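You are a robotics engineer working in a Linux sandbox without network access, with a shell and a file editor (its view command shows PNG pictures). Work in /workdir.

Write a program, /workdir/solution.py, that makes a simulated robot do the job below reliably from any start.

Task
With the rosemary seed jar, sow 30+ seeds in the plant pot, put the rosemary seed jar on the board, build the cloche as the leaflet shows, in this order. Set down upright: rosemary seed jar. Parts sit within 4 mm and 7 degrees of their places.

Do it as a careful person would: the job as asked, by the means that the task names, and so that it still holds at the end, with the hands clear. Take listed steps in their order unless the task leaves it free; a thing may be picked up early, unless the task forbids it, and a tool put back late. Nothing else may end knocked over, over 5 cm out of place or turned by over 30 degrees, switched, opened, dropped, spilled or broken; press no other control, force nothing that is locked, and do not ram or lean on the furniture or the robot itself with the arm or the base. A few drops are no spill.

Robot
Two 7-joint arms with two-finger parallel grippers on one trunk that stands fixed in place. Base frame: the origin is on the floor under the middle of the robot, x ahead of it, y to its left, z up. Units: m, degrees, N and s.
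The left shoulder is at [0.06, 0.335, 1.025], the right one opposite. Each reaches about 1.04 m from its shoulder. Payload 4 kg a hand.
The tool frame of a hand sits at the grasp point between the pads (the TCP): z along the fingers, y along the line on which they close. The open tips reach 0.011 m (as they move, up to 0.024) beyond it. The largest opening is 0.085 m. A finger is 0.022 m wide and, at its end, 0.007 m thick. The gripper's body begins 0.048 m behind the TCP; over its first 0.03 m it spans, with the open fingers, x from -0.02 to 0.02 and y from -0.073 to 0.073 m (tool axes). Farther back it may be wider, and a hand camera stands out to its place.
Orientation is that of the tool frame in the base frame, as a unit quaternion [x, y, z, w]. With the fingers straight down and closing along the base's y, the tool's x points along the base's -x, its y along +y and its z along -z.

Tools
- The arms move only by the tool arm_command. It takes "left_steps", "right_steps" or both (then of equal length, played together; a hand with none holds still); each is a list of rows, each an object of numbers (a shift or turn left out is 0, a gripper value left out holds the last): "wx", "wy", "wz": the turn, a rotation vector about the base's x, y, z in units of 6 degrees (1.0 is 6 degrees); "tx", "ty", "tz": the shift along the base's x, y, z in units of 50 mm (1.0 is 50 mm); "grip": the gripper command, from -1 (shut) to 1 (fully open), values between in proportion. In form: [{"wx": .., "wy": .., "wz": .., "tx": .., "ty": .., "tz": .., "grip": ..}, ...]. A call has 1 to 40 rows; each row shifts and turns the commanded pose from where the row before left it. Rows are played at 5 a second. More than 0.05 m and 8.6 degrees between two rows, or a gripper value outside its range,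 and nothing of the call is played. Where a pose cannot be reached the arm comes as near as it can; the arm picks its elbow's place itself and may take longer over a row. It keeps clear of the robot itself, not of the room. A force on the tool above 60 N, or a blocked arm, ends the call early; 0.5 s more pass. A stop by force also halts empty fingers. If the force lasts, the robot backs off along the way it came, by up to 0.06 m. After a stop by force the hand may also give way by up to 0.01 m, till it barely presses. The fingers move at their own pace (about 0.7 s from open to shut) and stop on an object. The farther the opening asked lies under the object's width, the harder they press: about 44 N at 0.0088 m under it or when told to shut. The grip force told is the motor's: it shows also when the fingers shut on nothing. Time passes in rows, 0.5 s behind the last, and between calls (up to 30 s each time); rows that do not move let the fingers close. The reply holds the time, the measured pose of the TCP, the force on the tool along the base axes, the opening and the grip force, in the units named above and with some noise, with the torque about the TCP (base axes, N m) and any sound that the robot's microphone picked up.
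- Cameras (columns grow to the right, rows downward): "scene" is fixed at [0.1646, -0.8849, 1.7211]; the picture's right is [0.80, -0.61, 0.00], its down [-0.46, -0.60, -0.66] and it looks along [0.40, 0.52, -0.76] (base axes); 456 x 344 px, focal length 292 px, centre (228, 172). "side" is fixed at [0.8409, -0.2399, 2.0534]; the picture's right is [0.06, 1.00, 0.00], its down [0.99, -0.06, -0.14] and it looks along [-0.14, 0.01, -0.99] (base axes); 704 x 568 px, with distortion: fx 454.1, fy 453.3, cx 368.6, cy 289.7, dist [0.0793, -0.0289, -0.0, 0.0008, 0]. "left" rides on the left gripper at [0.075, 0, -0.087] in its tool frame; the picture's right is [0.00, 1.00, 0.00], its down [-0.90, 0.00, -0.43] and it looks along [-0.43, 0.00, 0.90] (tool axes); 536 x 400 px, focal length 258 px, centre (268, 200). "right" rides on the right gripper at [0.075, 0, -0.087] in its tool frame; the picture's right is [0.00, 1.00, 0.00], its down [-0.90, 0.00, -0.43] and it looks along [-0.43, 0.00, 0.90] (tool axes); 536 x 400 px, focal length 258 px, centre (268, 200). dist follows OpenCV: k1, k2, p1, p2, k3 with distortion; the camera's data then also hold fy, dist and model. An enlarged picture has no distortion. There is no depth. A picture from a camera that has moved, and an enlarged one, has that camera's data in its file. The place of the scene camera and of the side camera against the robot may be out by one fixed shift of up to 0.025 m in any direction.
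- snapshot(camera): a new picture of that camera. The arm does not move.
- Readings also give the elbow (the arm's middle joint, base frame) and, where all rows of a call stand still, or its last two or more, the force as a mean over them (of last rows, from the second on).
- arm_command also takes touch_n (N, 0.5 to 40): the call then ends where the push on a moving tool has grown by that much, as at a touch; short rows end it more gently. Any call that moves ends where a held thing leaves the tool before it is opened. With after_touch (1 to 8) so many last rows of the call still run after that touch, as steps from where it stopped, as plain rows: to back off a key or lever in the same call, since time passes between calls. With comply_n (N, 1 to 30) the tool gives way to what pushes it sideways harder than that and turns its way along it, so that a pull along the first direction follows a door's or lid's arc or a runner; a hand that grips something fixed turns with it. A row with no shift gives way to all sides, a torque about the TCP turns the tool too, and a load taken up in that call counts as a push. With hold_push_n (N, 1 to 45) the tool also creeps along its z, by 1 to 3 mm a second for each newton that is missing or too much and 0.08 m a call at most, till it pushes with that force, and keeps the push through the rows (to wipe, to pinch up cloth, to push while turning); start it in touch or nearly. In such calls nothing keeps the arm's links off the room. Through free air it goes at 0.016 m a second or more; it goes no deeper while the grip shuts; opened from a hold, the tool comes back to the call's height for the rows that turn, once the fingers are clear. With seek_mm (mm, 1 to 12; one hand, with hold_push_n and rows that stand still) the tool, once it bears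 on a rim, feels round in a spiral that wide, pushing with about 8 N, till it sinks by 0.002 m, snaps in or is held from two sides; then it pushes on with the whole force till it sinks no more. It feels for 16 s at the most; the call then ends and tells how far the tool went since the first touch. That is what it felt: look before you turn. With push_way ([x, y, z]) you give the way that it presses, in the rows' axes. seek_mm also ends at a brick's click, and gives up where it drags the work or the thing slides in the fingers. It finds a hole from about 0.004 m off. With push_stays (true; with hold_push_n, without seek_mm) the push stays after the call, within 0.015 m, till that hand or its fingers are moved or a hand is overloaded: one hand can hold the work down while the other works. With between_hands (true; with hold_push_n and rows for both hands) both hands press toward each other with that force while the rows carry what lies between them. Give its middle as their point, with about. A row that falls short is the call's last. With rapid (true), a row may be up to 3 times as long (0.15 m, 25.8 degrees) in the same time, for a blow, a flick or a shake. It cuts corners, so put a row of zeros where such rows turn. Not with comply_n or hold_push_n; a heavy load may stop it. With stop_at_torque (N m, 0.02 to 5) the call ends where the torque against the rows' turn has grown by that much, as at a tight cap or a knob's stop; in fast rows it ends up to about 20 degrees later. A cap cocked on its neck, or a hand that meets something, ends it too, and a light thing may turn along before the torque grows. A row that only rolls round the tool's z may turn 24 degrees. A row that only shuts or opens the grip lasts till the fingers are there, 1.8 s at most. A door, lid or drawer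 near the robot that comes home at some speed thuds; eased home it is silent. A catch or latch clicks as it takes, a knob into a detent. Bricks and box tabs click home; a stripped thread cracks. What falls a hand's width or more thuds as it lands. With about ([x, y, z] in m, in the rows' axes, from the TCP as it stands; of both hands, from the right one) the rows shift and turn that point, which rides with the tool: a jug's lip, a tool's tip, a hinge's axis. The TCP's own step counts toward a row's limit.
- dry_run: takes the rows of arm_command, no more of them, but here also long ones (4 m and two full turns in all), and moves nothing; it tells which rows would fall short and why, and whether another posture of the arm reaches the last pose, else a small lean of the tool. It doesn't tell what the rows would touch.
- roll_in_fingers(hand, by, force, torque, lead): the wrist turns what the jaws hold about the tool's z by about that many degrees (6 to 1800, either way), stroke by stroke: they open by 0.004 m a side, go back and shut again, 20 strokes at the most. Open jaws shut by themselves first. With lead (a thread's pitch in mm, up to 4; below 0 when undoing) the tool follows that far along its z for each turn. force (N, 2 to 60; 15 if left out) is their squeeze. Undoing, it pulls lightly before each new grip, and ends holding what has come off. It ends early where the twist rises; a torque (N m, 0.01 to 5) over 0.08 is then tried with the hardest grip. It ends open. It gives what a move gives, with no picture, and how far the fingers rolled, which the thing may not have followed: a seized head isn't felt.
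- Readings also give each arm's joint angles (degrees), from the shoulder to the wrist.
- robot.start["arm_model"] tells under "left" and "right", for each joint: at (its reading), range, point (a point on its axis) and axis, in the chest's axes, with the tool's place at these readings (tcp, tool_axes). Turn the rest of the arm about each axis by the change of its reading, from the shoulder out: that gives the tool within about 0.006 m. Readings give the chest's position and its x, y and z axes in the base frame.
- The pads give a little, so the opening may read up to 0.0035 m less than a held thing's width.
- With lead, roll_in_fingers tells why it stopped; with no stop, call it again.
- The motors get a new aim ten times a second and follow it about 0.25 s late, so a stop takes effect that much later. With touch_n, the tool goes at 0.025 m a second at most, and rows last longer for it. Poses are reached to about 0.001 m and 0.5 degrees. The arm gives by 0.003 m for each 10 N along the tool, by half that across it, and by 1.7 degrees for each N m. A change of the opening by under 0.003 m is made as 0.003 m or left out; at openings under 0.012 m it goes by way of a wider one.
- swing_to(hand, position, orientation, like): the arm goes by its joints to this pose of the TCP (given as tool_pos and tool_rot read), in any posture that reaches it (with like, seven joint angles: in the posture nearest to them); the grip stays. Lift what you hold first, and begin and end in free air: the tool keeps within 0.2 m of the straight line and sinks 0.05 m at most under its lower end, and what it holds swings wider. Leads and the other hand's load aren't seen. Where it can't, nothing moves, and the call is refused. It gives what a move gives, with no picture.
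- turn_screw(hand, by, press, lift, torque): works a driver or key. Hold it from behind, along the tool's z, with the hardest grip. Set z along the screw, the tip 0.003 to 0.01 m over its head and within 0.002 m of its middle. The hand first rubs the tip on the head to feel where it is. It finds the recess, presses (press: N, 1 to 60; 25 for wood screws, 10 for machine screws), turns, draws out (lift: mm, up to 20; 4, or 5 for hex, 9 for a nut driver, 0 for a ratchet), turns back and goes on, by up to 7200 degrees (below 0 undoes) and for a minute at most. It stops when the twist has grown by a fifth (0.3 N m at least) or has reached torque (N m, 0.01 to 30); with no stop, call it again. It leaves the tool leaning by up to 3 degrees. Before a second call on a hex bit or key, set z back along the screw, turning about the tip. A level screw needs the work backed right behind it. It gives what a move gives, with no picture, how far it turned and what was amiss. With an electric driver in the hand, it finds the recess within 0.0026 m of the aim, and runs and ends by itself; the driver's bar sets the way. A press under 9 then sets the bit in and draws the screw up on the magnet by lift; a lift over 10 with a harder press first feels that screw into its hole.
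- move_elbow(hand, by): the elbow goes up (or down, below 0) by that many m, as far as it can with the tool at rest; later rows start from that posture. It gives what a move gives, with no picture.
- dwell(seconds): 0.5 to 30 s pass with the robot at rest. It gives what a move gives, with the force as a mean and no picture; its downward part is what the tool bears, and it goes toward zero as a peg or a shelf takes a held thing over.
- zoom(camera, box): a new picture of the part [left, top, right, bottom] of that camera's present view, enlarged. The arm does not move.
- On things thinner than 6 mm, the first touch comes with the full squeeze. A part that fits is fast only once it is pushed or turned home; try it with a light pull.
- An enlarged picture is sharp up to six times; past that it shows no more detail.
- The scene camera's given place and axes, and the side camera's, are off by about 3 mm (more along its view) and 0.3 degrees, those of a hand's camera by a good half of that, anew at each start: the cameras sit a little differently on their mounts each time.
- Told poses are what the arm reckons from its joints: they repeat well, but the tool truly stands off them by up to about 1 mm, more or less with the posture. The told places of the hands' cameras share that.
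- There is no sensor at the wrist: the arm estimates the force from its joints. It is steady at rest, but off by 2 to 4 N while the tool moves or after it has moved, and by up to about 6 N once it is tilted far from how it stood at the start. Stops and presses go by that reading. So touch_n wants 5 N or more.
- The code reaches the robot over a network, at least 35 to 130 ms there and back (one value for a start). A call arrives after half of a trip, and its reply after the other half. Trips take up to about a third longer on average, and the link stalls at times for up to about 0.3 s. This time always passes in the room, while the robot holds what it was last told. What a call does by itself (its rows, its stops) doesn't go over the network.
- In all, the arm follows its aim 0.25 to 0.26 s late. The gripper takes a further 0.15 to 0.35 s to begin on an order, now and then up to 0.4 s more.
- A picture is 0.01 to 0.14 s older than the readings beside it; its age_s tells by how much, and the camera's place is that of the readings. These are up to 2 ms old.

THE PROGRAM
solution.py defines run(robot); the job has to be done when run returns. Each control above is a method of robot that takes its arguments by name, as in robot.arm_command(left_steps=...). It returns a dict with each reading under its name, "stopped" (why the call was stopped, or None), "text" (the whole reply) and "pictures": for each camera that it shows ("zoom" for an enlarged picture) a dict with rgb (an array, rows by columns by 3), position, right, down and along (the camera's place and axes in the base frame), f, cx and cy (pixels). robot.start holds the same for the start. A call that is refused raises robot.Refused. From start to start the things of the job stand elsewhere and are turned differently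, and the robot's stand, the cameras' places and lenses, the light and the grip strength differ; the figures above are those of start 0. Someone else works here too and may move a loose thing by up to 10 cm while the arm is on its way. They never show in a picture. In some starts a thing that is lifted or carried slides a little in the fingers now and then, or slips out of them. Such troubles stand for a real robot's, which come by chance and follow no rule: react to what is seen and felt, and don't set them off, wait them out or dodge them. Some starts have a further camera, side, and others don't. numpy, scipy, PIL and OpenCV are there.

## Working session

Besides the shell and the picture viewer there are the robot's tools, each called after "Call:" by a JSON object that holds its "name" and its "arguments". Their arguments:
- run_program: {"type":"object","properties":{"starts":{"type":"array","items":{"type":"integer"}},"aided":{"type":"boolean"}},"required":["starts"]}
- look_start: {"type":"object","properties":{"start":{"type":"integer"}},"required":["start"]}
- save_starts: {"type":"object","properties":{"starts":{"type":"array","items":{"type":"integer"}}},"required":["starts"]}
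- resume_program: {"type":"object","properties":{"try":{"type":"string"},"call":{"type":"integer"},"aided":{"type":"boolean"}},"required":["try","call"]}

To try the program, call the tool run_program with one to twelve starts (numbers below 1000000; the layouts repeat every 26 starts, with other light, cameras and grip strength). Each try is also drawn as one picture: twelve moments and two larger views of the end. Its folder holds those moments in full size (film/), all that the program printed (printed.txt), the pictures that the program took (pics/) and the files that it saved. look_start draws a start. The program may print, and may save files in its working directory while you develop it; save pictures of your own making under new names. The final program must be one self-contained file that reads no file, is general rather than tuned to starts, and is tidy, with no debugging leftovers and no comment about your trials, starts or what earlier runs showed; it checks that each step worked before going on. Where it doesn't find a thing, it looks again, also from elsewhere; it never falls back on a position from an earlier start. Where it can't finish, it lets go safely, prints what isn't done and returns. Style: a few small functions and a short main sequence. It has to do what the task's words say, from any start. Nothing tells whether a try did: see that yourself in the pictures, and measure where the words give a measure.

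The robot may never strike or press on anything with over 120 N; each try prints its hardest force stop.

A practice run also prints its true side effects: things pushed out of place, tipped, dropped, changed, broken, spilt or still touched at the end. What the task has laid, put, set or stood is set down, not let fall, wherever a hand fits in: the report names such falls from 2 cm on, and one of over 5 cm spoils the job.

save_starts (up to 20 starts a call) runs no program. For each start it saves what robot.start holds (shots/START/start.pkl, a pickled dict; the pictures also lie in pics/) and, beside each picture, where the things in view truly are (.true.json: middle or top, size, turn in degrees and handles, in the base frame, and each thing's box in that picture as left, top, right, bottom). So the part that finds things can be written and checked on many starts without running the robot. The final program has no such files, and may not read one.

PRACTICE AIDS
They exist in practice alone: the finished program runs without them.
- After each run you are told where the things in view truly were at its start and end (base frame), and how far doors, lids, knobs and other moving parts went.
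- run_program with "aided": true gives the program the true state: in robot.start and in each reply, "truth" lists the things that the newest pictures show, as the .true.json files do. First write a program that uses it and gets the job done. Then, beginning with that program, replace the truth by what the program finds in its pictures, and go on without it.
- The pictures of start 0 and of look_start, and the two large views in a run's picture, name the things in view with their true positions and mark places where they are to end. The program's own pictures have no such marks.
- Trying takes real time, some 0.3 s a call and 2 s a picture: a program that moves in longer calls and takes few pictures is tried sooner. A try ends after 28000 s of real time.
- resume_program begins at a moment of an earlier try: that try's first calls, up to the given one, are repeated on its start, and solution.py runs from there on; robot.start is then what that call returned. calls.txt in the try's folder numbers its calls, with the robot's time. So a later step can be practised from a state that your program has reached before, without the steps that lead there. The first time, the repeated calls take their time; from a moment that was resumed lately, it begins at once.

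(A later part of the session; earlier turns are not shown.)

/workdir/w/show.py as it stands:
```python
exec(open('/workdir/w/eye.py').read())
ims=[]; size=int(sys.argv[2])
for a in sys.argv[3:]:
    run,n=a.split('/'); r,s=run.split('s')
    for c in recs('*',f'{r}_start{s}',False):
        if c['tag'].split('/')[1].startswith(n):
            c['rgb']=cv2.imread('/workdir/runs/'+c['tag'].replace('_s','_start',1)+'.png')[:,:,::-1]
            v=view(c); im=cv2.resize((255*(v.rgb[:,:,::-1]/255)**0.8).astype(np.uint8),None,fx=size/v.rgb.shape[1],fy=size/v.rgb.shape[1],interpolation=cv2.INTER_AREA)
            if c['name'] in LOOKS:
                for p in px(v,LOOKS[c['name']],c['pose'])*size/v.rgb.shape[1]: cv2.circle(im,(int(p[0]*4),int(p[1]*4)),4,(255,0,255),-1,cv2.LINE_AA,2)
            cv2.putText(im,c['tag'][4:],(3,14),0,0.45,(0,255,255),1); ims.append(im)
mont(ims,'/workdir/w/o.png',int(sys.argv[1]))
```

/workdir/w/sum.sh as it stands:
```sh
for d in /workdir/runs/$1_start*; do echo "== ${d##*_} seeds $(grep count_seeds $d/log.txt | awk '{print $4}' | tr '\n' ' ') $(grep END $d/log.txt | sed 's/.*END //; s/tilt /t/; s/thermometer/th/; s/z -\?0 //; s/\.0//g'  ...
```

Call:
{"name": "run_program", "arguments": {"starts": [38,47,40,44,46,49,50,51,52,53,54,55], "aided": true}}

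```text
start 38: the program ran to its end; ended at 420 s after 263 calls; force stops 0; side effects: none; picture: runs/022_start38/film.png
truly, at the start (base frame, m): rosemary seed jar middle [0.584, 0.381, 0.843], turned -92.0 degrees; plant pot middle [0.786, -0.075, 0.846], turned -175.0 degrees; board top [0.563, 0.021, 0.808], turned 89.0 degrees; cloche dish middle [0.563, 0.021, 0.826], turned 89.0 degrees; plant stake middle [0.602, -0.217, 0.869], turned 89.0 degrees; stem thermometer middle [0.514, -0.216, 0.869], turned 88.0 degrees; clear dome middle [0.568, 0.216, 0.901], turned 89.0 degrees; vent plug middle [0.509, -0.127, 0.82], turned 89.0 degrees; stake holder middle [0.557, -0.214, 0.823], turned 89.0 degrees; cloche board middle [0.563, 0.021, 0.804], turned 89.0 degrees; label drawer middle [0.621, 0.0, 0.689], slid to 0.0 (shut 0.0, open 0.3)
truly, at the end (base frame, m): rosemary seed jar middle [0.581, -0.115, 0.851], turned -68.0 degrees; plant pot middle [0.565, 0.022, 0.878], turned -175.0 degrees; board top [0.563, 0.021, 0.808], turned 89.0 degrees; cloche dish middle [0.564, 0.021, 0.826], turned 89.0 degrees; plant stake middle [0.562, -0.037, 0.872], turned 88.0 degrees; stem thermometer middle [0.567, 0.083, 0.872], turned 177.0 degrees; clear dome middle [0.563, 0.021, 0.908], turned 77.0 degrees; vent plug middle [0.563, 0.021, 1.001], turned 88.0 degrees; cloche board middle [0.563, 0.021, 0.804], turned 89.0 degrees; stake holder middle [0.557, -0.214, 0.823], turned 89.0 degrees
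truly, parts that move: label drawer slides from 0 (shut) to 300 (open) mm: 0 at the start, 0 to 0 on the way, 0 at the end; seed drawer slides from 0 (shut) to 300 (open) mm: 0 at the start, 0 to 0 on the way, 0 at the end; kitchen scale tare button slides from 0 (shut) to 2 (open) mm: -0 at the start, -0 to -0 on the way, -0 at the end; mister nozzle turns from 0 (shut) to 90 (open) degrees: 90 at the start, 90 to 90 on the way, 90 at the end; mister trigger turns from 0 (shut) to 20 (open) degrees: -0 at the start, -0 to -0 on the way, -0 at the end; cloth drawer slides from 0 (shut) to 300 (open) mm: 0 at the start, 0 to 0 on the way, 0 at the end
Done: the seeds are sown, the jar is on the board and the cloche is built.

start 47: the program ran to its end; ended at 466 s after 311 calls; force stops 0; side effects: none; picture: runs/022_start47/film.png
truly, at the start (base frame, m): rosemary seed jar middle [0.651, 0.405, 0.843], turned -90.0 degrees; plant pot middle [0.882, -0.076, 0.846], turned -137.0 degrees; board top [0.617, 0.039, 0.808], turned 87.0 degrees; cloche dish middle [0.617, 0.039, 0.826], turned 87.0 degrees; plant stake middle [0.65, -0.2, 0.869], turned 87.0 degrees; stem thermometer middle [0.563, -0.196, 0.869], turned 87.0 degrees; clear dome middle [0.626, 0.234, 0.901], turned 87.0 degrees; vent plug middle [0.56, -0.108, 0.82], turned 87.0 degrees; cloche leaflet middle [0.632, -0.477, 0.933], turned -92.0 degrees
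truly, at the end (base frame, m): rosemary seed jar middle [0.629, -0.093, 0.851], turned -57.0 degrees; plant pot middle [0.617, 0.04, 0.878], turned -137.0 degrees; board top [0.617, 0.039, 0.808], turned 87.0 degrees; cloche dish middle [0.617, 0.039, 0.826], turned 87.0 degrees; plant stake middle [0.614, -0.019, 0.872], turned 87.0 degrees; stem thermometer middle [0.599, -0.126, 0.815], turned 83.0 degrees; clear dome middle [0.626, 0.234, 0.901], turned 87.0 degrees; vent plug middle [0.558, -0.106, 0.82], turned 82.0 degrees
truly, parts that move: seed drawer slides from 0 (shut) to 300 (open) mm: 0 at the start, 0 to 0 on the way, 0 at the end; kitchen scale tare button slides from 0 (shut) to 2 (open) mm: -0 at the start, -0 to -0 on the way, -0 at the end; label drawer slides from 0 (shut) to 300 (open) mm: 0 at the start, 0 to 0 on the way, 0 at the end; mister nozzle turns from 0 (shut) to 90 (open) degrees: 90 at the start, 90 to 90 on the way, 90 at the end; mister trigger turns from 0 (shut) to 20 (open) degrees: -0 at the start, -0 to -0 on the way, -0 at the end; cloth drawer slides from 0 (shut) to 300 (open) mm: 0 at the start, 0 to 0 on the way, 0 at the end
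Setback: the socket for the thermometer is not where it was.
Setback: the thermometer was moved.
Setback: the thermometer was moved.
Stopped: not found standing: thermometer. Not done: thermometer, dome, plug.

start 40: the program ran to its end; ended at 401 s after 266 calls; force stops 0; side effects: none; picture: runs/022_start40/film.png
truly, at the start (base frame, m): rosemary seed jar middle [0.701, 0.389, 0.843], turned -82.0 degrees; plant pot middle [0.978, 0.019, 0.846], turned -180.0 degrees; board top [0.673, 0.038, 0.808], turned -92.0 degrees; cloche dish middle [0.673, 0.038, 0.826], turned -92.0 degrees; plant stake middle [0.638, 0.273, 0.869], turned -92.0 degrees; stem thermometer middle [0.73, 0.274, 0.869], turned -92.0 degrees; clear dome middle [0.665, -0.157, 0.901], turned -92.0 degrees; vent plug middle [0.729, 0.186, 0.82], turned -92.0 degrees; stake holder middle [0.683, 0.273, 0.823], turned -92.0 degrees
truly, at the end (base frame, m): rosemary seed jar middle [0.62, 0.19, 0.851], turned 2.0 degrees; plant pot middle [0.674, 0.039, 0.878], turned -179.0 degrees; board top [0.673, 0.038, 0.808], turned -92.0 degrees; cloche dish middle [0.673, 0.038, 0.826], turned -92.0 degrees; plant stake middle [0.675, 0.096, 0.872], turned -92.0 degrees; stem thermometer middle [0.67, -0.023, 0.872], turned -118.0 degrees; clear dome middle [0.674, 0.039, 0.908], turned -79.0 degrees; vent plug middle [0.675, 0.039, 1.001], turned -116.0 degrees; cloche board middle [0.673, 0.038, 0.804], turned -92.0 degrees; stake holder middle [0.683, 0.274, 0.823], turned -92.0 degrees
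truly, parts that move: seed drawer slides from 0 (shut) to 300 (open) mm: 0 at the start, 0 to 0 on the way, 0 at the end; kitchen scale tare button slides from 0 (shut) to 2 (open) mm: -0 at the start, -0 to -0 on the way, -0 at the end; mister nozzle turns from 0 (shut) to 90 (open) degrees: 90 at the start, 90 to 90 on the way, 90 at the end; label drawer slides from 0 (shut) to 300 (open) mm: 0 at the start, 0 to 0 on the way, 0 at the end; mister trigger turns from 0 (shut) to 20 (open) degrees: -0 at the start, -0 to -0 on the way, -0 at the end
Done: the seeds are sown, the jar is on the board and the cloche is built.

start 44: the program ran to its end; ended at 259 s after 179 calls; force stops 0; side effects: none; picture: runs/022_start44/film.png
truly, at the start (base frame, m): rosemary seed jar middle [0.706, 0.379, 0.843], turned -95.0 degrees; plant pot middle [0.898, 0.094, 0.846], turned 78.0 degrees; board top [0.66, 0.016, 0.808], turned -90.0 degrees; cloche dish middle [0.66, 0.016, 0.826], turned -90.0 degrees; plant stake middle [0.615, 0.249, 0.869], turned -90.0 degrees; stem thermometer middle [0.708, 0.254, 0.869], turned -90.0 degrees; clear dome middle [0.66, -0.179, 0.901], turned -90.0 degrees; vent plug middle [0.71, 0.166, 0.82], turned -90.0 degrees; cloche board middle [0.66, 0.016, 0.804], turned -90.0 degrees; stake holder middle [0.66, 0.251, 0.823], turned -90.0 degrees
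truly, at the end (base frame, m): rosemary seed jar middle [0.6, 0.168, 0.851], turned 1.0 degrees; plant pot middle [0.66, 0.018, 0.878], turned 78.0 degrees; board top [0.66, 0.016, 0.808], turned -90.0 degrees; cloche dish middle [0.66, 0.016, 0.826], turned -90.0 degrees; plant stake middle [0.615, 0.249, 0.869], turned -90.0 degrees; stem thermometer middle [0.708, 0.254, 0.869], turned -90.0 degrees; clear dome middle [0.66, -0.179, 0.901], turned -90.0 degrees; vent plug middle [0.71, 0.166, 0.82], turned -90.0 degrees
truly, parts that move: seed drawer slides from 0 (shut) to 300 (open) mm: 0 at the start, 0 to 0 on the way, 0 at the end; kitchen scale tare button slides from 0 (shut) to 2 (open) mm: -0 at the start, -0 to -0 on the way, -0 at the end; label drawer slides from 0 (shut) to 300 (open) mm: 0 at the start, 0 to 0 on the way, 0 at the end
The pot does not sit in its place.
Stopped: not found standing: pot. Not done: pot, stake, thermometer, dome, plug.

start 46: the program ran to its end; ended at 434 s after 257 calls; force stops 0; side effects: none; picture: runs/022_start46/film.png
truly, at the start (base frame, m): rosemary seed jar middle [0.666, 0.415, 0.843], turned -79.0 degrees; plant pot middle [0.909, 0.007, 0.846], turned 99.0 degrees; board top [0.665, 0.063, 0.808], turned -86.0 degrees; cloche dish middle [0.665, 0.063, 0.826], turned -86.0 degrees; plant stake middle [0.605, 0.292, 0.869], turned -86.0 degrees; stem thermometer middle [0.697, 0.303, 0.869], turned -86.0 degrees; clear dome middle [0.678, -0.132, 0.901], turned -86.0 degrees; vent plug middle [0.705, 0.216, 0.82], turned -86.0 degrees; stake holder middle [0.65, 0.297, 0.823], turned -86.0 degrees; cloche board middle [0.665, 0.063, 0.804], turned -86.0 degrees
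truly, at the end (base frame, m): rosemary seed jar middle [0.616, 0.21, 0.851], turned 6.0 degrees; plant pot middle [0.667, 0.062, 0.878], turned 111.0 degrees; board top [0.665, 0.063, 0.808], turned -86.0 degrees; cloche dish middle [0.665, 0.063, 0.826], turned -86.0 degrees; plant stake middle [0.662, 0.122, 0.872], turned -86.0 degrees; stem thermometer middle [0.671, 0.002, 0.872], turned -99.0 degrees; clear dome middle [0.666, 0.064, 0.908], turned -50.0 degrees; vent plug middle [0.666, 0.064, 1.001], turned -122.0 degrees; cloche board middle [0.665, 0.063, 0.804], turned -86.0 degrees; stake holder middle [0.65, 0.299, 0.823], turned -84.0 degrees
truly, parts that move: seed drawer slides from 0 (shut) to 300 (open) mm: 0 at the start, 0 to 0 on the way, 0 at the end; label drawer slides from 0 (shut) to 300 (open) mm: 0 at the start, 0 to 0 on the way, 0 at the end; mister trigger turns from 0 (shut) to 20 (open) degrees: -0 at the start, -0 to -0 on the way, -0 at the end; mister nozzle turns from 0 (shut) to 90 (open) degrees: 90 at the start, 90 to 90 on the way, 90 at the end
Done: the seeds are sown, the jar is on the board and the cloche is built.

start 49: the program ran to its end; ended at 378 s after 267 calls; force stops 0; side effects: none; picture: runs/022_start49/film.png
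truly, at the start (base frame, m): rosemary seed jar middle [0.661, 0.225, 0.843], turned -88.0 degrees; plant pot middle [0.828, -0.019, 0.846], turned -112.0 degrees; board top [0.609, -0.117, 0.808], turned -91.0 degrees; cloche dish middle [0.609, -0.117, 0.826], turned -91.0 degrees; plant stake middle [0.567, 0.117, 0.869], turned -91.0 degrees; stem thermometer middle [0.66, 0.12, 0.869], turned -91.0 degrees; clear dome middle [0.606, -0.312, 0.901], turned -91.0 degrees; vent plug middle [0.661, 0.033, 0.82], turned -91.0 degrees; stake holder middle [0.613, 0.118, 0.823], turned -91.0 degrees; cloche board middle [0.609, -0.117, 0.804], turned -91.0 degrees
truly, at the end (base frame, m): rosemary seed jar middle [0.55, 0.023, 0.851], turned -99.0 degrees; plant pot middle [0.607, -0.116, 0.878], turned -125.0 degrees; board top [0.609, -0.117, 0.808], turned -91.0 degrees; cloche dish middle [0.609, -0.117, 0.826], turned -91.0 degrees; plant stake middle [0.609, -0.058, 0.872], turned -90.0 degrees; stem thermometer middle [0.688, 0.072, 0.822], turned 130.0 degrees; clear dome middle [0.606, -0.312, 0.901], turned -91.0 degrees; vent plug middle [0.661, 0.033, 0.82], turned -91.0 degrees
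truly, parts that move: seed drawer slides from 0 (shut) to 300 (open) mm: 0 at the start, 0 to 0 on the way, 0 at the end; label drawer slides from 0 (shut) to 300 (open) mm: 0 at the start, 0 to 0 on the way, 0 at the end
Setback: the thermometer was moved.
Setback: the thermometer was moved.
Setback: the socket for the thermometer is not where it was.
Stopped: not found standing: thermometer. Not done: thermometer, dome, plug.

start 50: the program ran to its end; ended at 411 s after 266 calls; force stops 0; side effects: none; picture: runs/022_start50/film.png
truly, at the start (base frame, m): rosemary seed jar middle [0.662, 0.254, 0.843], turned -90.0 degrees; plant pot middle [0.936, -0.185, 0.846], turned 101.0 degrees; board top [0.613, -0.103, 0.808], turned -90.0 degrees; cloche dish middle [0.613, -0.103, 0.826], turned -90.0 degrees; plant stake middle [0.569, 0.129, 0.869], turned -90.0 degrees; stem thermometer middle [0.661, 0.134, 0.869], turned -90.0 degrees; clear dome middle [0.612, -0.298, 0.901], turned -90.0 degrees; vent plug middle [0.663, 0.046, 0.82], turned -90.0 degrees; stake holder middle [0.614, 0.132, 0.823], turned -90.0 degrees; cloche board middle [0.613, -0.103, 0.804], turned -90.0 degrees
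truly, at the end (base frame, m): rosemary seed jar middle [0.554, 0.031, 0.851], turned -102.0 degrees; plant pot middle [0.614, -0.104, 0.878], turned 102.0 degrees; board top [0.613, -0.104, 0.808], turned -90.0 degrees; cloche dish middle [0.613, -0.104, 0.826], turned -90.0 degrees; plant stake middle [0.613, -0.045, 0.872], turned -90.0 degrees; stem thermometer middle [0.614, -0.165, 0.872], turned -144.0 degrees; clear dome middle [0.613, -0.104, 0.908], turned -66.0 degrees; vent plug middle [0.614, -0.105, 1.001], turned -126.0 degrees; cloche board middle [0.613, -0.104, 0.804], turned -90.0 degrees; stake holder middle [0.614, 0.132, 0.823], turned -90.0 degrees
truly, parts that move: seed drawer slides from 0 (shut) to 300 (open) mm: 0 at the start, 0 to 0 on the way, 0 at the end; label drawer slides from 0 (shut) to 300 (open) mm: 0 at the start, 0 to 0 on the way, 0 at the end; mister nozzle turns from 0 (shut) to 90 (open) degrees: 90 at the start, 90 to 90 on the way, 90 at the end; mister trigger turns from 0 (shut) to 20 (open) degrees: -0 at the start, -0 to -0 on the way, -0 at the end; meter needle turns from -47 (shut) to 47 (open) degrees: -45 at the start, -45 to -45 on the way, -45 at the end
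Done: the seeds are sown, the jar is on the board and the cloche is built.

start 51: the program ran to its end; ended at 368 s after 258 calls; force stops 0; side effects: none; picture: runs/022_start51/film.png
truly, at the start (base frame, m): rosemary seed jar middle [0.733, 0.283, 0.843], turned -94.0 degrees; plant pot middle [0.899, -0.053, 0.846], turned 93.0 degrees; board top [0.653, -0.102, 0.808], turned 95.0 degrees; cloche dish middle [0.653, -0.102, 0.826], turned 95.0 degrees; plant stake middle [0.716, -0.335, 0.869], turned 95.0 degrees; stem thermometer middle [0.629, -0.343, 0.869], turned 94.0 degrees; clear dome middle [0.637, 0.092, 0.901], turned 95.0 degrees; vent plug middle [0.615, -0.256, 0.82], turned 95.0 degrees
truly, at the end (base frame, m): rosemary seed jar middle [0.703, -0.25, 0.851], turned -130.0 degrees; plant pot middle [0.651, -0.103, 0.878], turned 82.0 degrees; board top [0.653, -0.102, 0.808], turned 95.0 degrees; cloche dish middle [0.653, -0.102, 0.826], turned 95.0 degrees; plant stake middle [0.658, -0.161, 0.872], turned 95.0 degrees; stem thermometer middle [0.646, -0.042, 0.872], turned 153.0 degrees; clear dome middle [0.652, -0.103, 0.908], turned 70.0 degrees; vent plug middle [0.652, -0.103, 1.001], turned 94.0 degrees; cloche board middle [0.653, -0.102, 0.804], turned 95.0 degrees; stake holder middle [0.671, -0.336, 0.823], turned 95.0 degrees
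truly, parts that move: seed drawer slides from 0 (shut) to 300 (open) mm: 0 at the start, 0 to 0 on the way, 0 at the end; kitchen scale tare button slides from 0 (shut) to 2 (open) mm: -0 at the start, -0 to -0 on the way, -0 at the end; label drawer slides from 0 (shut) to 300 (open) mm: 0 at the start, 0 to 0 on the way, 0 at the end; mister nozzle turns from 0 (shut) to 90 (open) degrees: 90 at the start, 90 to 90 on the way, 90 at the end; mister trigger turns from 0 (shut) to 20 (open) degrees: -0 at the start, -0 to -0 on the way, -0 at the end; cloth drawer slides from 0 (shut) to 300 (open) mm: 0 at the start, 0 to 0 on the way, 0 at the end
Done: the seeds are sown, the jar is on the board and the cloche is built.

start 52: the program ran to its end; ended at 437 s after 275 calls; force stops 0; side effects: none; picture: runs/022_start52/film.png
truly, at the start (base frame, m): rosemary seed jar middle [0.697, 0.279, 0.843], turned -76.0 degrees; plant pot middle [0.924, -0.106, 0.846], turned 79.0 degrees; board top [0.656, -0.09, 0.808], turned -92.0 degrees; cloche dish middle [0.656, -0.09, 0.826], turned -92.0 degrees; plant stake middle [0.618, 0.144, 0.869], turned -92.0 degrees; stem thermometer middle [0.711, 0.146, 0.869], turned -92.0 degrees; clear dome middle [0.65, -0.285, 0.901], turned -92.0 degrees; vent plug middle [0.711, 0.058, 0.82], turned -92.0 degrees; stake holder middle [0.663, 0.144, 0.823], turned -92.0 degrees
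truly, at the end (base frame, m): rosemary seed jar middle [0.602, 0.047, 0.851], turned -100.0 degrees; plant pot middle [0.658, -0.09, 0.878], turned 79.0 degrees; board top [0.656, -0.091, 0.808], turned -92.0 degrees; cloche dish middle [0.657, -0.091, 0.826], turned -92.0 degrees; plant stake middle [0.658, -0.032, 0.872], turned -91.0 degrees; stem thermometer middle [0.657, -0.152, 0.872], turned -139.0 degrees; clear dome middle [0.656, -0.092, 0.908], turned -44.0 degrees; vent plug middle [0.657, -0.092, 1.001], turned -128.0 degrees; cloche board middle [0.656, -0.091, 0.804], turned -92.0 degrees; stake holder middle [0.663, 0.144, 0.823], turned -92.0 degrees
truly, parts that move: seed drawer slides from 0 (shut) to 300 (open) mm: 0 at the start, 0 to 0 on the way, 0 at the end; label drawer slides from 0 (shut) to 300 (open) mm: 0 at the start, 0 to 0 on the way, 0 at the end; kitchen scale tare button slides from 0 (shut) to 2 (open) mm: -0 at the start, -0 to -0 on the way, -0 at the end; mister nozzle turns from 0 (shut) to 90 (open) degrees: 90 at the start, 90 to 90 on the way, 90 at the end; mister trigger turns from 0 (shut) to 20 (open) degrees: -0 at the start, -0 to -0 on the way, -0 at the end
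Done: the seeds are sown, the jar is on the board and the cloche is built.

start 53: the program ran to its end; ended at 408 s after 255 calls; force stops 0; side effects: none; picture: runs/022_start53/film.png
truly, at the start (base frame, m): rosemary seed jar middle [0.695, 0.283, 0.843], turned -87.0 degrees; plant pot middle [0.911, 0.024, 0.846], turned 121.0 degrees; board top [0.668, -0.043, 0.808], turned -90.0 degrees; cloche dish middle [0.668, -0.043, 0.826], turned -90.0 degrees; plant stake middle [0.621, 0.19, 0.869], turned -90.0 degrees; stem thermometer middle [0.714, 0.195, 0.869], turned -89.0 degrees; clear dome middle [0.67, -0.237, 0.901], turned -90.0 degrees; vent plug middle [0.717, 0.108, 0.82], turned -90.0 degrees; cloche board middle [0.668, -0.043, 0.804], turned -90.0 degrees
truly, at the end (base frame, m): rosemary seed jar middle [0.605, 0.092, 0.851], turned -3.0 degrees; plant pot middle [0.667, -0.044, 0.878], turned 109.0 degrees; board top [0.668, -0.043, 0.808], turned -90.0 degrees; cloche dish middle [0.668, -0.043, 0.826], turned -90.0 degrees; plant stake middle [0.667, 0.016, 0.872], turned -90.0 degrees; stem thermometer middle [0.671, -0.104, 0.872], turned -134.0 degrees; clear dome middle [0.67, -0.041, 0.908], turned -90.0 degrees; vent plug middle [0.67, -0.042, 1.001], turned -126.0 degrees; cloche board middle [0.668, -0.043, 0.804], turned -90.0 degrees; stake holder middle [0.666, 0.193, 0.823], turned -89.0 degrees
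truly, parts that move: seed drawer slides from 0 (shut) to 300 (open) mm: 0 at the start, 0 to 0 on the way, 0 at the end; kitchen scale tare button slides from 0 (shut) to 2 (open) mm: -0 at the start, -0 to -0 on the way, -0 at the end; label drawer slides from 0 (shut) to 300 (open) mm: 0 at the start, 0 to 0 on the way, 0 at the end; mister nozzle turns from 0 (shut) to 90 (open) degrees: 90 at the start, 90 to 90 on the way, 90 at the end
Done: the seeds are sown, the jar is on the board and the cloche is built.

start 54: the program ran to its end; ended at 386 s after 262 calls; force stops 0; side effects: none; picture: runs/022_start54/film.png
truly, at the start (base frame, m): rosemary seed jar middle [0.68, 0.309, 0.843], turned -92.0 degrees; plant pot middle [0.893, -0.04, 0.846], turned 154.0 degrees; board top [0.665, -0.085, 0.81], turned 95.0 degrees; cloche dish middle [0.665, -0.085, 0.828], turned 95.0 degrees; plant stake middle [0.729, -0.318, 0.872], turned 95.0 degrees; stem thermometer middle [0.637, -0.325, 0.871], turned 95.0 degrees; clear dome middle [0.647, 0.109, 0.903], turned 95.0 degrees; vent plug middle [0.628, -0.239, 0.822], turned 95.0 degrees; cloche leaflet middle [0.596, -0.654, 0.933], turned -91.0 degrees; cloche board middle [0.665, -0.085, 0.806], turned 95.0 degrees
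truly, at the end (base frame, m): rosemary seed jar middle [0.696, -0.234, 0.853], turned -128.0 degrees; plant pot middle [0.664, -0.086, 0.879], turned 142.0 degrees; board top [0.665, -0.085, 0.81], turned 95.0 degrees; cloche dish middle [0.665, -0.085, 0.828], turned 95.0 degrees; plant stake middle [0.669, -0.143, 0.874], turned 95.0 degrees; stem thermometer middle [0.661, -0.024, 0.874], turned 151.0 degrees; clear dome middle [0.664, -0.086, 0.91], turned 107.0 degrees; vent plug middle [0.663, -0.087, 1.004], turned 119.0 degrees; cloche board middle [0.665, -0.085, 0.806], turned 95.0 degrees; stake holder middle [0.685, -0.319, 0.825], turned 95.0 degrees; plant label middle [0.796, -0.299, 0.804], turned -82.0 degrees
truly, parts that move: seed drawer slides from 0 (shut) to 300 (open) mm: 0 at the start, 0 to 0 on the way, 0 at the end; label drawer slides from 0 (shut) to 300 (open) mm: 0 at the start, 0 to 0 on the way, 0 at the end; mister nozzle turns from 0 (shut) to 90 (open) degrees: 90 at the start, 90 to 90 on the way, 90 at the end; mister trigger turns from 0 (shut) to 20 (open) degrees: -0 at the start, -0 to -0 on the way, -0 at the end; cloth drawer slides from 0 (shut) to 300 (open) mm: 0 at the start, 0 to 0 on the way, 0 at the end; propagator switch turns from -12 (shut) to 12 (open) degrees: -12 at the start, -12 to -12 on the way, -12 at the end
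Done: the seeds are sown, the jar is on the board and the cloche is built.

start 55: the program ran to its end; ended at 555 s after 308 calls; force stops 0; side effects: none; picture: runs/022_start55/film.png
truly, at the start (base frame, m): rosemary seed jar middle [0.65, 0.39, 0.843], turned -87.0 degrees; plant pot middle [0.877, -0.103, 0.846], turned -118.0 degrees; board top [0.616, 0.029, 0.808], turned -91.0 degrees; cloche dish middle [0.616, 0.029, 0.826], turned -91.0 degrees; plant stake middle [0.577, 0.263, 0.869], turned -91.0 degrees; stem thermometer middle [0.67, 0.265, 0.869], turned -91.0 degrees; clear dome middle [0.612, -0.166, 0.901], turned -91.0 degrees; vent plug middle [0.67, 0.178, 0.82], turned -91.0 degrees; stake holder middle [0.622, 0.264, 0.823], turned -91.0 degrees; cloche board middle [0.616, 0.029, 0.804], turned -91.0 degrees; wooden dibber middle [0.785, 0.351, 0.813], turned 82.0 degrees
truly, at the end (base frame, m): rosemary seed jar middle [0.601, 0.164, 0.851], turned 3.0 degrees; plant pot middle [0.618, 0.028, 0.878], turned -119.0 degrees; board top [0.617, 0.029, 0.808], turned -91.0 degrees; cloche dish middle [0.617, 0.029, 0.826], turned -91.0 degrees; plant stake middle [0.618, 0.088, 0.872], turned -91.0 degrees; stem thermometer middle [0.618, -0.03, 0.872], turned -102.0 degrees; clear dome middle [0.617, 0.027, 0.908], turned -92.0 degrees; vent plug middle [0.618, 0.027, 1.001], turned -139.0 degrees
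truly, parts that move: seed drawer slides from 0 (shut) to 300 (open) mm: 0 at the start, 0 to 0 on the way, 0 at the end; kitchen scale tare button slides from 0 (shut) to 2 (open) mm: -0 at the start, -0 to -0 on the way, -0 at the end; mister nozzle turns from 0 (shut) to 90 (open) degrees: 90 at the start, 90 to 90 on the way, 90 at the end; mister trigger turns from 0 (shut) to 20 (open) degrees: -0 at the start, -0 to -0 on the way, -0 at the end; label drawer slides from 0 (shut) to 300 (open) mm: 0 at the start, 0 to 0 on the way, 0 at the end
Setback: the dome has slipped.
Setback: the dome was moved.
Done: the seeds are sown, the jar is on the board and the cloche is built.
```

```bash
cd /workdir; sh w/sum.sh 022; for s in 47 49; do echo "=== $s"; grep -A60 "sits ('stake" runs/022_start$s/log.txt | cut -c1-150 | head -42; done; echo === 44; grep -B8 -A14 "sits ('pot" runs/022_start44/log.txt | cut -c1-150| head -30; echo === 55;  grep -A60 "sits ('thermo" runs/022_start55/log.txt | cut -c1-150 | head -42
```

```text
== start38 seeds 176  pot [1 1] t0;stake [-1 0.5] t0;th [2 3.5] z -1 t4;dome [-1 0] t0;plug [-1 0] t0;
== start40 seeds 181  pot [1 1] t0;stake [-0 -0.5] t0;th [-1 -2.5] t3;dome [1 1] t0;plug [2 1] t0;
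== start44 seeds 143  pot [0 2] t0;stake [-45 174.5] z -3 t2;th [48 296.5] z -4 t4;dome [0 -195] z -7 t0;plug [50 150] z -181 t0;
== start46 seeds 209  pot [2 -1] t0;stake [1.1 0.6] t0;th [1.9 -2.6] z -1 t4;dome [1 1] t0;plug [1 1] t0;
== start47 seeds 214  pot [0 1] t0;stake [0.1 0.4] t0;th [-21.1 -223.4] z -10 t90;dome [9 195] z -7 t0;plug [-59 -145] z -181 t0;
== start49 seeds 135  pot [-2 1] t0;stake [-1 0.5] t0;th [80 247.5] z -17 t106;dome [-3 -195] z -7 t0;plug [52 150] z -181 t0;
== start50 seeds 129  pot [1 0] t0;stake [0 0.5] t0;th [1 -2.5] t4;dome [0 0] t0;plug [1 -1] t0;
== start51 seeds 188  pot [-2 -1] t0;stake [-0.1 -0.7] t0;th [-1.9 1.7] z -1 t4;dome [-1 -1] t0;plug [-1 -1] t0;
== start52 seeds 162  pot [1 1] t0;stake [-1 0.5] t0;th [2 -2.5] z -1 t5;dome [-1 -1] t0;plug [0 -1] t0;
== start53 seeds 264  pot [-1 -1] t0;stake [-1 0.5] t0;th [3 -2.5] z -1 t5;dome [2 2] t0;plug [2 1] t0;
== start54 seeds 173  pot [-1 -1] z 1 t1;stake [-1.1 0.3] z 2 t1;th [1.1 2.7] z 1 t3;dome [-1 -1] t1;plug [-2 -2] z 1 t2;
== start55 seeds 228  pot [1 -1] t0;stake [-0 0.5] t1;th [2 -0.5] z -1 t4;dome [0 -2] t0;plug [1 -2] t0;
=== 47
  238 c163 sits ('stake', True)
  243 c165 begin ('right', 'y-36 l20', ['l19', 'r3'])
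  245 c168   see 051_thermometer 0.60 1.00 d [-1.6 0.1 0.0] err [-0.2 -3.4 1.3] 
  247 c170   see 052_thermometer 0.58 1.00 d [-0.3 0.5 0.0] err [-0.5 -2.9 1.3] 
  248 c172   see 053_thermometer 0.53 0.99 d [-0.2 0.6 0.0] err [-0.7 -2.3 1.3] 
  249 c174   see 054_thermometer 0.45 1.00 d [0.3 -0.8 0.0] err [-0.4 -3.1 1.3] 
  254 c179   see 055_held-thermometer 0.70 d [-3.9 6.5 -0.6] err [-2.3 0.2 0.8] tilt 3.8/4 w 14.1
  263 c183   see 056_held-thermometer 0.74 d [0.6 -0.0 -0.3] err [-1.5 -1.5 -0.9] tilt 2.9/3 w 14.1
  263 c183 bring_over ('y27 l22', ['r3'])
  268 c186   see 057_held-thermometer 0.56 d [5.4 4.0 -2.4] err [0.7 1.0 -2.3] tilt 2.7/3 w 14.1
  268 c187   NOT 058_thermometer-socket 0.29 d [-0.8 -0.5 0.0] err [-2.1 -0.3 0.3] 
  268 c187 PRINT Setback: the socket for the thermometer is not where it was.
  281 c191 stop: stopped in row 9 (right hand): the force on the tool changed F [0.0, 0.5, -0.3] w 0.0137 []
  281 c191 lower (True, 'foot 0.8347 aim 0.8093', [0.0, 0.5, -0.3])
  282 c192 stop: None F [-0.2, 0.6, -0.3] w 0.0357 ['heard: thud']
  304 c196 begin ('left', 'y0 l36', ['l0', 'r0', 'r1'])
  304 c197 MOVED plug [-2.0 2.0 0.0] yaw -5.0 tilt 0
  304 c201   see 060_dish 0.63 0.46 d [-2.8 -3.9 0.0] err [0.2 -0.9 0.3] 
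  304 c202   see 061_sockets 0.32 d [-0.1 -0.2 0.0] err [0.1 -1.2 0.3] dyaw 0.1 
  304 c203   NOT 062_thermometer 0.22 1.00 d [0.7 -1.6 0.0] err [289.7 -253.6 7.3] 
  304 c204   NOT 063_thermometer 0.19 1.00 d [0.2 0.2 0.0] err [-10.8 20.2 7.3] 
  304 c205   NOT 064_thermometer 0.29 0.00 d [3.8 -1.0 0.0] err [172.8 -309.0 7.3] 
  304 c206   NOT 065_thermometer 0.24 0.00 d [3.4 -2.4 0.0] err [-175.6 -2.4 7.3] 
  312 c207 begin ('left', 'y0 l36', ['l2', 'r2'])
  312 c212   NOT 067_thermometer 0.20 1.00 d [-1.4 -0.5 0.0] err [315.6 -268.5 7.3] 
  312 c213   NOT 068_thermometer 0.16 0.95 d [2.5 1.0 0.0] err [43.5 -347.0 7.3] 
  312 c214   NOT 069_thermometer 0.31 0.00 d [-1.0 -6.6 0.0] err [212.0 625.4 7.3] 
  312 c215   NOT 070_thermometer 0.33 0.00 d [-2.3 -3.6 0.0] err [-165.3 60.4 7.3] 
  317 c216 begin ('left', 'y0 l36', ['l0', 'r1'])
  317 c221   see 072_thermometer 0.34 1.00 d [0.5 -1.8 0.0] err [-2.5 18.2 7.3] 
  329 c222 begin ('left', 'y-36 l20', ['l1', 'r2'])
  333 c225   NOT 073_thermometer 0.20 0.00 d [1.3 -0.8 0.0] err [-1.2 17.4 7.3] 
  334 c226 PRINT Setback: the thermometer was moved.
  356 c229 begin ('right', 'y0 l36', ['l0', 'r0', 'l1'])
  356 c234   see 075_dish 0.66 0.48 d [0.4 -2.5 0.0] err [-0.6 0.5 0.3] 
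  356 c235   see 076_sockets 0.34 d [-0.0 -0.1 0.0] err [-0.7 0.4 0.3] dyaw 0.3 
  356 c236   NOT 077_thermometer 0.28 1.00 d [1.0 -0.7 0.0] err [290.0 -248.7 7.3] 
  356 c237   NOT 078_thermometer 0.29 1.00 d [1.8 0.1 0.0] err [14.8 20.1 7.3] 
  356 c238   NOT 079_thermometer 0.29 0.00 d [4.4 -2.5 0.0] err [173.4 -302.5 7.3] 
  356 c239   NOT 080_thermometer 0.21 0.74 d [-1.7 5.1 0.0] err [47.3 -326.9 7.3] 
  376 c241 begin ('left', 'y0 l36', ['l2', 'r2', 'r1'])
  376 c246   NOT 082_thermometer 0.20 1.00 d [-1.4 -0.4 0.0] err [315.6 -268.4 7.3] 
=== 49
  245 c151 sits ('stake', True)
  251 c153 begin ('left', 'y24 l35', ['l388', 'rinf', 'l0', 'r0'])
  253 c156   see 050_thermometer 0.58 1.00 d [1.4 1.4 0.0] err [2.9 3.3 0.6] 
  254 c158   see 051_thermometer 0.55 1.00 d [0.2 -0.1 0.0] err [3.2 3.2 0.6] 
  256 c160   see 052_thermometer 0.47 1.00 d [0.3 0.0 0.0] err [3.5 3.2 0.6] 
  257 c162   NOT 053_thermometer 0.29 0.97 d [-1.9 -1.0 0.0] err [1.5 2.3 0.6] 
  259 c163 PRINT Setback: the thermometer was moved.
  268 c165 begin ('left', 'y0 l36', ['l0', 'r0'])
  268 c170   see 055_dish 0.70 0.09 d [-0.3 -2.4 0.0] err [-1.3 0.6 -0.4] 
  268 c171   NOT 056_sockets 0.27 d [-1.0 -0.2 0.0] err [-2.3 0.5 -0.4] dyaw -0.8 
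  268 c172   see 057_thermometer 0.69 1.00 d [2.4 0.9 0.0] err [2.4 2.9 0.6] 
  277 c173 begin ('left', 'y-60 l35', ['l395', 'rinf', 'l0', 'r0'])
  280 c176   see 058_thermometer 0.34 1.00 d [-5.2 11.2 0.0] err [-2.8 14.1 0.6] 
  281 c178   NOT 059_thermometer 0.27 1.00 d [-1.5 0.4 0.0] err [-4.3 14.5 0.6] 
  282 c179 PRINT Setback: the thermometer was moved.
  289 c181 begin ('left', 'y0 l36', ['l0', 'r0'])
  289 c186   see 061_dish 0.69 0.09 d [-0.5 0.9 0.0] err [-1.5 -0.1 -0.4] 
  289 c187   NOT 062_sockets 0.29 d [-1.1 0.1 0.0] err [-2.6 0.0 -0.4] dyaw -0.9 
  289 c188   see 063_thermometer 0.69 1.00 d [2.3 0.3 0.0] err [2.3 2.3 0.6] 
  297 c189 begin ('left', 'y-48 l35', ['l415', 'rinf', 'l0', 'r0'])
  300 c192   see 064_thermometer 0.56 0.92 d [0.5 1.2 0.0] err [2.8 3.5 0.6] 
  301 c194   see 065_thermometer 0.52 0.82 d [0.1 0.1 0.0] err [2.9 3.6 0.6] 
  303 c196   see 066_thermometer 0.51 0.77 d [-1.2 0.4 0.0] err [1.7 4.0 0.6] 
  304 c198   see 067_thermometer 0.48 0.75 d [-0.2 0.5 0.0] err [1.5 4.5 0.6] 
  310 c203 MOVED holder [3.0 3.0 0.0] yaw 2.0 tilt 0
  310 c203   see 068_held-thermometer 0.75 d [-1.0 -2.5 -0.6] err [-0.7 0.9 -0.4] tilt 1.2/1 w 13.5
  317 c207   see 069_held-thermometer 0.65 d [0.0 0.0 0.0] err [-1.0 0.8 -0.2] tilt 2.4/3 w 13.5
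  317 c207 bring_over ('y-56 l32', ['l0'])
  322 c211   see 070_held-thermometer 0.42 d [2.5 -2.0 -0.6] err [0.1 0.1 -0.9] tilt 2.0/3 w 13.5
  322 c212   NOT 071_thermometer-socket 0.09 d [-2.8 0.2 0.0] err [-4.1 0.1 -0.4] 
  322 c212 PRINT Setback: the socket for the thermometer is not where it was.
  334 c216 stop: stopped in row 8 (left hand): the force on the tool changed  F [1.3, -0.9, 1.5] w 0.0135 []
  334 c216 lower (True, 'foot 0.8366 aim 0.8086', [1.3, -0.9, 1.5])
  344 c220 begin ('left', 'y0 l36', ['l0', 'r0'])
  344 c225   see 073_dish 0.69 0.09 d [-0.3 -2.4 0.0] err [-1.3 0.6 -0.4] 
  344 c226   see 074_sockets 0.30 d [-1.1 -0.1 0.0] err [-2.5 0.5 -0.4] dyaw -0.9 
  344 c227   NOT 075_thermometer 0.23 1.00 d [-1.2 -0.8 0.0] err [202.8 -590.8 13.6] 
  344 c228   NOT 076_thermometer 0.24 0.00 d [12.4 2.3 0.0] err [120.4 296.3 13.6] 
  344 c229   NOT 077_thermometer 0.34 0.00 d [1.1 -0.2 0.0] err [-182.9 53.8 13.6] 
  344 c230   NOT 078_thermometer 0.35 0.00 d [1.6 0.9 0.0] err [-42.4 -397.1 13.6] 
  350 c231 begin ('left', 'y0 l36', ['l2', 'r2'])
  350 c236   NOT 080_thermometer 0.25 1.00 d [-1.1 -1.4 0.0] err [226.9 -591.4 13.6] 
=== 44
  181 c114   NOT 036_dish 0.40 0.67 d [1.5 -1.2 0.0] err [1.5 4.8 0.0] 
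  181 c115   NOT 037_dish 0.27 0.00 d [5.6 -5.5 0.0] err [-10.4 -215.5 0.0] 
  181 c116   NOT 038_dish 0.16 0.69 d [4.2 7.7 0.0] err [-7.8 -14.3 0.0] 
  181 c117   NOT 039_dish 0.16 0.30 d [-0.4 7.4 0.0] err [-216.4 389.4 0.0] 
  181 c118   see 040_held-pot 0.80 1.00 d [0.1 0.2 -0.1] err [2.7 0.3 0.3] tilt 0.1/2 w 77.5
  192 c122 lower (False, 'foot 0.8304 aim 0.8300', [2.5, 1.2, 1.2])
  192 c123   see 041_held-pot 0.79 1.00 d [1.4 -0.0 3.6] err [1.5 0.8 -1.0] tilt 1.2/0 w 79.2
  196 c126   see 042_pot 0.60 1.00 d [6.3 0.0 -3.7] err [7.7 0.7 -3.7] 
  196 c126 sits ('pot', False)
  202 c128 begin ('left', 'y0 l36', ['l0', 'r0'])
  202 c129   NOT 043_pot 0.35 1.00 d [-0.6 3.1 0.0] err [0.8 3.9 0.0] 
  202 c129 sits ('pot', False)
  213 c130 begin ('left', 'y0 l36', ['l2', 'r2'])
  213 c131   NOT 044_pot 0.37 1.00 d [-0.5 3.2 0.0] err [0.9 3.9 0.0] 
  213 c131 sits ('pot', False)
  213 c131 PRINT The pot does not sit in its place.
  216 c132 begin ('left', 'y0 l36', ['l0', 'r0'])
  216 c137   see 046_dish 0.63 0.57 d [-2.6 -3.5 0.0] err [1.4 2.5 0.0] 
  216 c138   see 047_sockets 0.59 d [-0.0 -0.1 0.0] err [1.4 2.4 0.0] dyaw -0.1 
  216 c139   NOT 048_pot 0.45 1.00 d [3.4 1.2 0.0] err [3.4 1.2 -3.7] 
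  216 c140   NOT 049_pot 0.22 1.00 d [-0.0 -4.8 0.0] err [-24.0 15.2 -3.7] 
  216 c141   NOT 050_pot 0.14 0.70 d [6.0 -4.6 0.0] err [-38.0 39.4 -3.7] 
  216 c142   NOT 051_pot 0.27 0.27 d [-1.8 -2.4 0.0] err [294.2 -262.4 -3.7] 
  224 c143 begin ('left', 'y0 l36', ['l2', 'r2'])
  224 c148   NOT 053_pot 0.38 1.00 d [-1.7 -4.4 0.0] err [2.3 3.6 -3.7] 
  224 c149   NOT 054_pot 0.31 1.00 d [-0.8 -2.3 0.0] err [363.2 485.7 -3.7] 
  224 c150   NOT 055_pot 0.20 0.88 d [8.2 0.4 0.0] err [-7.8 44.4 -3.7] 
  224 c151   NOT 056_pot 0.24 0.98 d [-11.6 -7.6 0.0] err [392.4 480.4 -3.7] 
  231 c152 begin ('left', 'y0 l36', ['l0', 'r1'])
=== 55
  316 c191 sits ('thermometer', True)
  343 c194 begin ('right', 'y36 l20', ['linf', 'r0', 'l1'])
  346 c197   see 060_dome 0.68 0.83 d [-3.1 0.6 0.0] err [-0.8 -1.5 0.0] 
  348 c199   see 061_dome 0.68 0.87 d [0.1 0.3 0.2] err [-0.7 -1.2 0.2] 
  349 c201   see 062_dome 0.66 0.84 d [0.1 -0.2 -0.2] err [-0.5 -1.5 0.0] 
  351 c203   see 063_dome 0.63 0.86 d [0.3 0.3 -0.4] err [-0.3 -1.1 -0.4] 
  357 c208   see 064_held-dome 0.48 0.61 d [0.3 -1.1 -0.0] err [0.1 -1.4 0.3] tilt 0.3/0 w 37.7
  359 c209 stop: stopped in row 5 (right hand): the held thing left the tool; F [-0.9, -0.5, 2.3] w 0.0275 []
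  361 c210 PRINT Setback: the dome has slipped.
  374 c214 begin ('right', 'y0 l36', ['r0', 'l0', 'r0'])
  374 c219   see 066_dish 0.62 0.42 d [-2.0 -3.4 0.0] err [2.0 -2.4 3.1] 
  374 c220   see 067_sockets 0.32 d [0.2 0.1 0.0] err [2.2 -2.3 3.1] dyaw -0.6 
  374 c221   see 068_dome 0.58 0.67 d [-1.5 1.6 0.0] err [2.5 -1.4 -0.4] 
  391 c222 begin ('right', 'y36 l20', ['linf', 'r0'])
  393 c225   see 069_dome 0.68 0.83 d [-3.1 0.6 0.9] err [-0.6 -0.8 0.6] 
  395 c227 MOVED dome [-29.0 8.0 0.0] yaw 0.0 tilt 0
  395 c227   NOT 070_dome 0.06 0.22 d [2.0 -0.3 -0.2] err [30.5 -9.1 0.3] 
  396 c228 PRINT Setback: the dome was moved.
  408 c230 begin ('right', 'y0 l36', ['l0', 'r0'])
  408 c235   see 072_dish 0.62 0.41 d [-1.8 -3.4 0.0] err [2.2 -2.4 3.1] 
  408 c236   see 073_sockets 0.32 d [-3.0 0.2 0.0] err [-0.8 -2.2 3.1] dyaw 2.4 
  408 c237   see 074_dome 0.58 0.67 d [1.1 -2.1 0.0] err [2.1 -1.1 0.6] 
  422 c238 begin ('right', 'y48 l20', ['l16', 'r0'])
  424 c241   see 075_dome 0.66 0.90 d [-2.3 0.0 -0.3] err [-0.2 -1.1 0.3] 
  426 c243   see 076_dome 0.63 0.90 d [-0.2 0.0 0.0] err [-0.4 -1.0 0.3] 
  428 c245   see 077_dome 0.62 0.82 d [-0.1 0.2 -0.4] err [-0.4 -0.8 -0.1] 
  429 c247   see 078_dome 0.60 0.77 d [0.1 0.3 -0.3] err [-0.4 -0.6 -0.4] 
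  435 c252   see 079_held-dome 0.46 0.63 d [-1.0 -0.1 0.4] err [-0.9 -1.7 -0.1] tilt 0.2/0 w 37.1
  442 c256   see 080_held-dome 0.48 0.64 d [0.4 0.3 0.1] err [-0.8 -1.6 1.4] tilt 0.3/0 w 37.1
  442 c256 bring_over ('y50 l20', ['r0'])
  442 c257   see 081_dish-under-glass 0.37 d [-2.7 -0.9 0.0] err [-0.5 -3.3 3.1] 
  451 c262 lower (False, 'foot 0.8487 aim 0.8481', [-1.3, -0.6, 2.1])
  456 c266 lower (False, 'foot 0.8153 aim 0.8121', [-1.4, 0.7, 6.0])
  460 c269   see 082_dome 0.53 0.94 d [0.5 1.1 -3.4] err [0.1 -1.2 -0.2] 
  460 c269 sits ('dome', True)
  489 c272 begin ('left', 'y-12 l15', ['l20', 'rinf', 'l47', 'r210', 'l72', 'r110', 'r1'])
  493 c275   see 083_plug 0.49 0.95 d [0.4 2.2 3.4] err [2.9 -0.2 3.4] 
  495 c277   see 084_plug 0.54 0.93 d [-0.3 -1.2 -0.6] err [2.7 -1.4 2.9] 
  496 c279   see 085_plug 0.51 0.91 d [-0.9 0.2 0.2] err [1.8 -1.2 3.1] 
  498 c281   see 086_plug 0.52 0.88 d [0.2 -0.1 -0.2] err [2.0 -1.3 2.9] 
  503 c286   see 087_held-plug 0.53 0.88 d [0.4 -0.3 -0.4] err [1.8 -1.2 2.3] tilt 0.0/0 w 37.1
  512 c290   see 088_held-plug 0.49 0.79 d [-0.0 0.1 0.3] err [1.0 -0.6 3.1] tilt 0.4/0 w 37.1
```

```bash
cd /workdir; python w/show.py 4 380 022s47/057 022s47/058 022s49/070 022s49/071 022s49/052 022s49/053 022s49/058 022s49/059 022s44/040 022s44/041 022s44/042 022s44/043 022s49/056 022s47/061 022s55/073 022s55/083; grep -h "thermometer-socket" runs/02[012]*/log.txt | awk '{print $3,$5}' | sed 's/(.*//' | sort -k2 | tr '\n' ' '
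```

```text
NOT 0.09 NOT 0.29 see 0.32 see 0.39 see 0.42 see 0.44 see 0.47 see 0.47 see 0.51 see 0.53 see 0.57 see 0.57 see 0.60 see 0.60 see 0.61 see 0.69 see 0.70 see 0.70 see 0.70 see 0.71 see 0.71 see 0.72 see 0.74 see 0.74 see 0.74 see 0.75 see 0.75 see 0.75 see 0.76 see 0.79 see 0.79 see 0.79 
```

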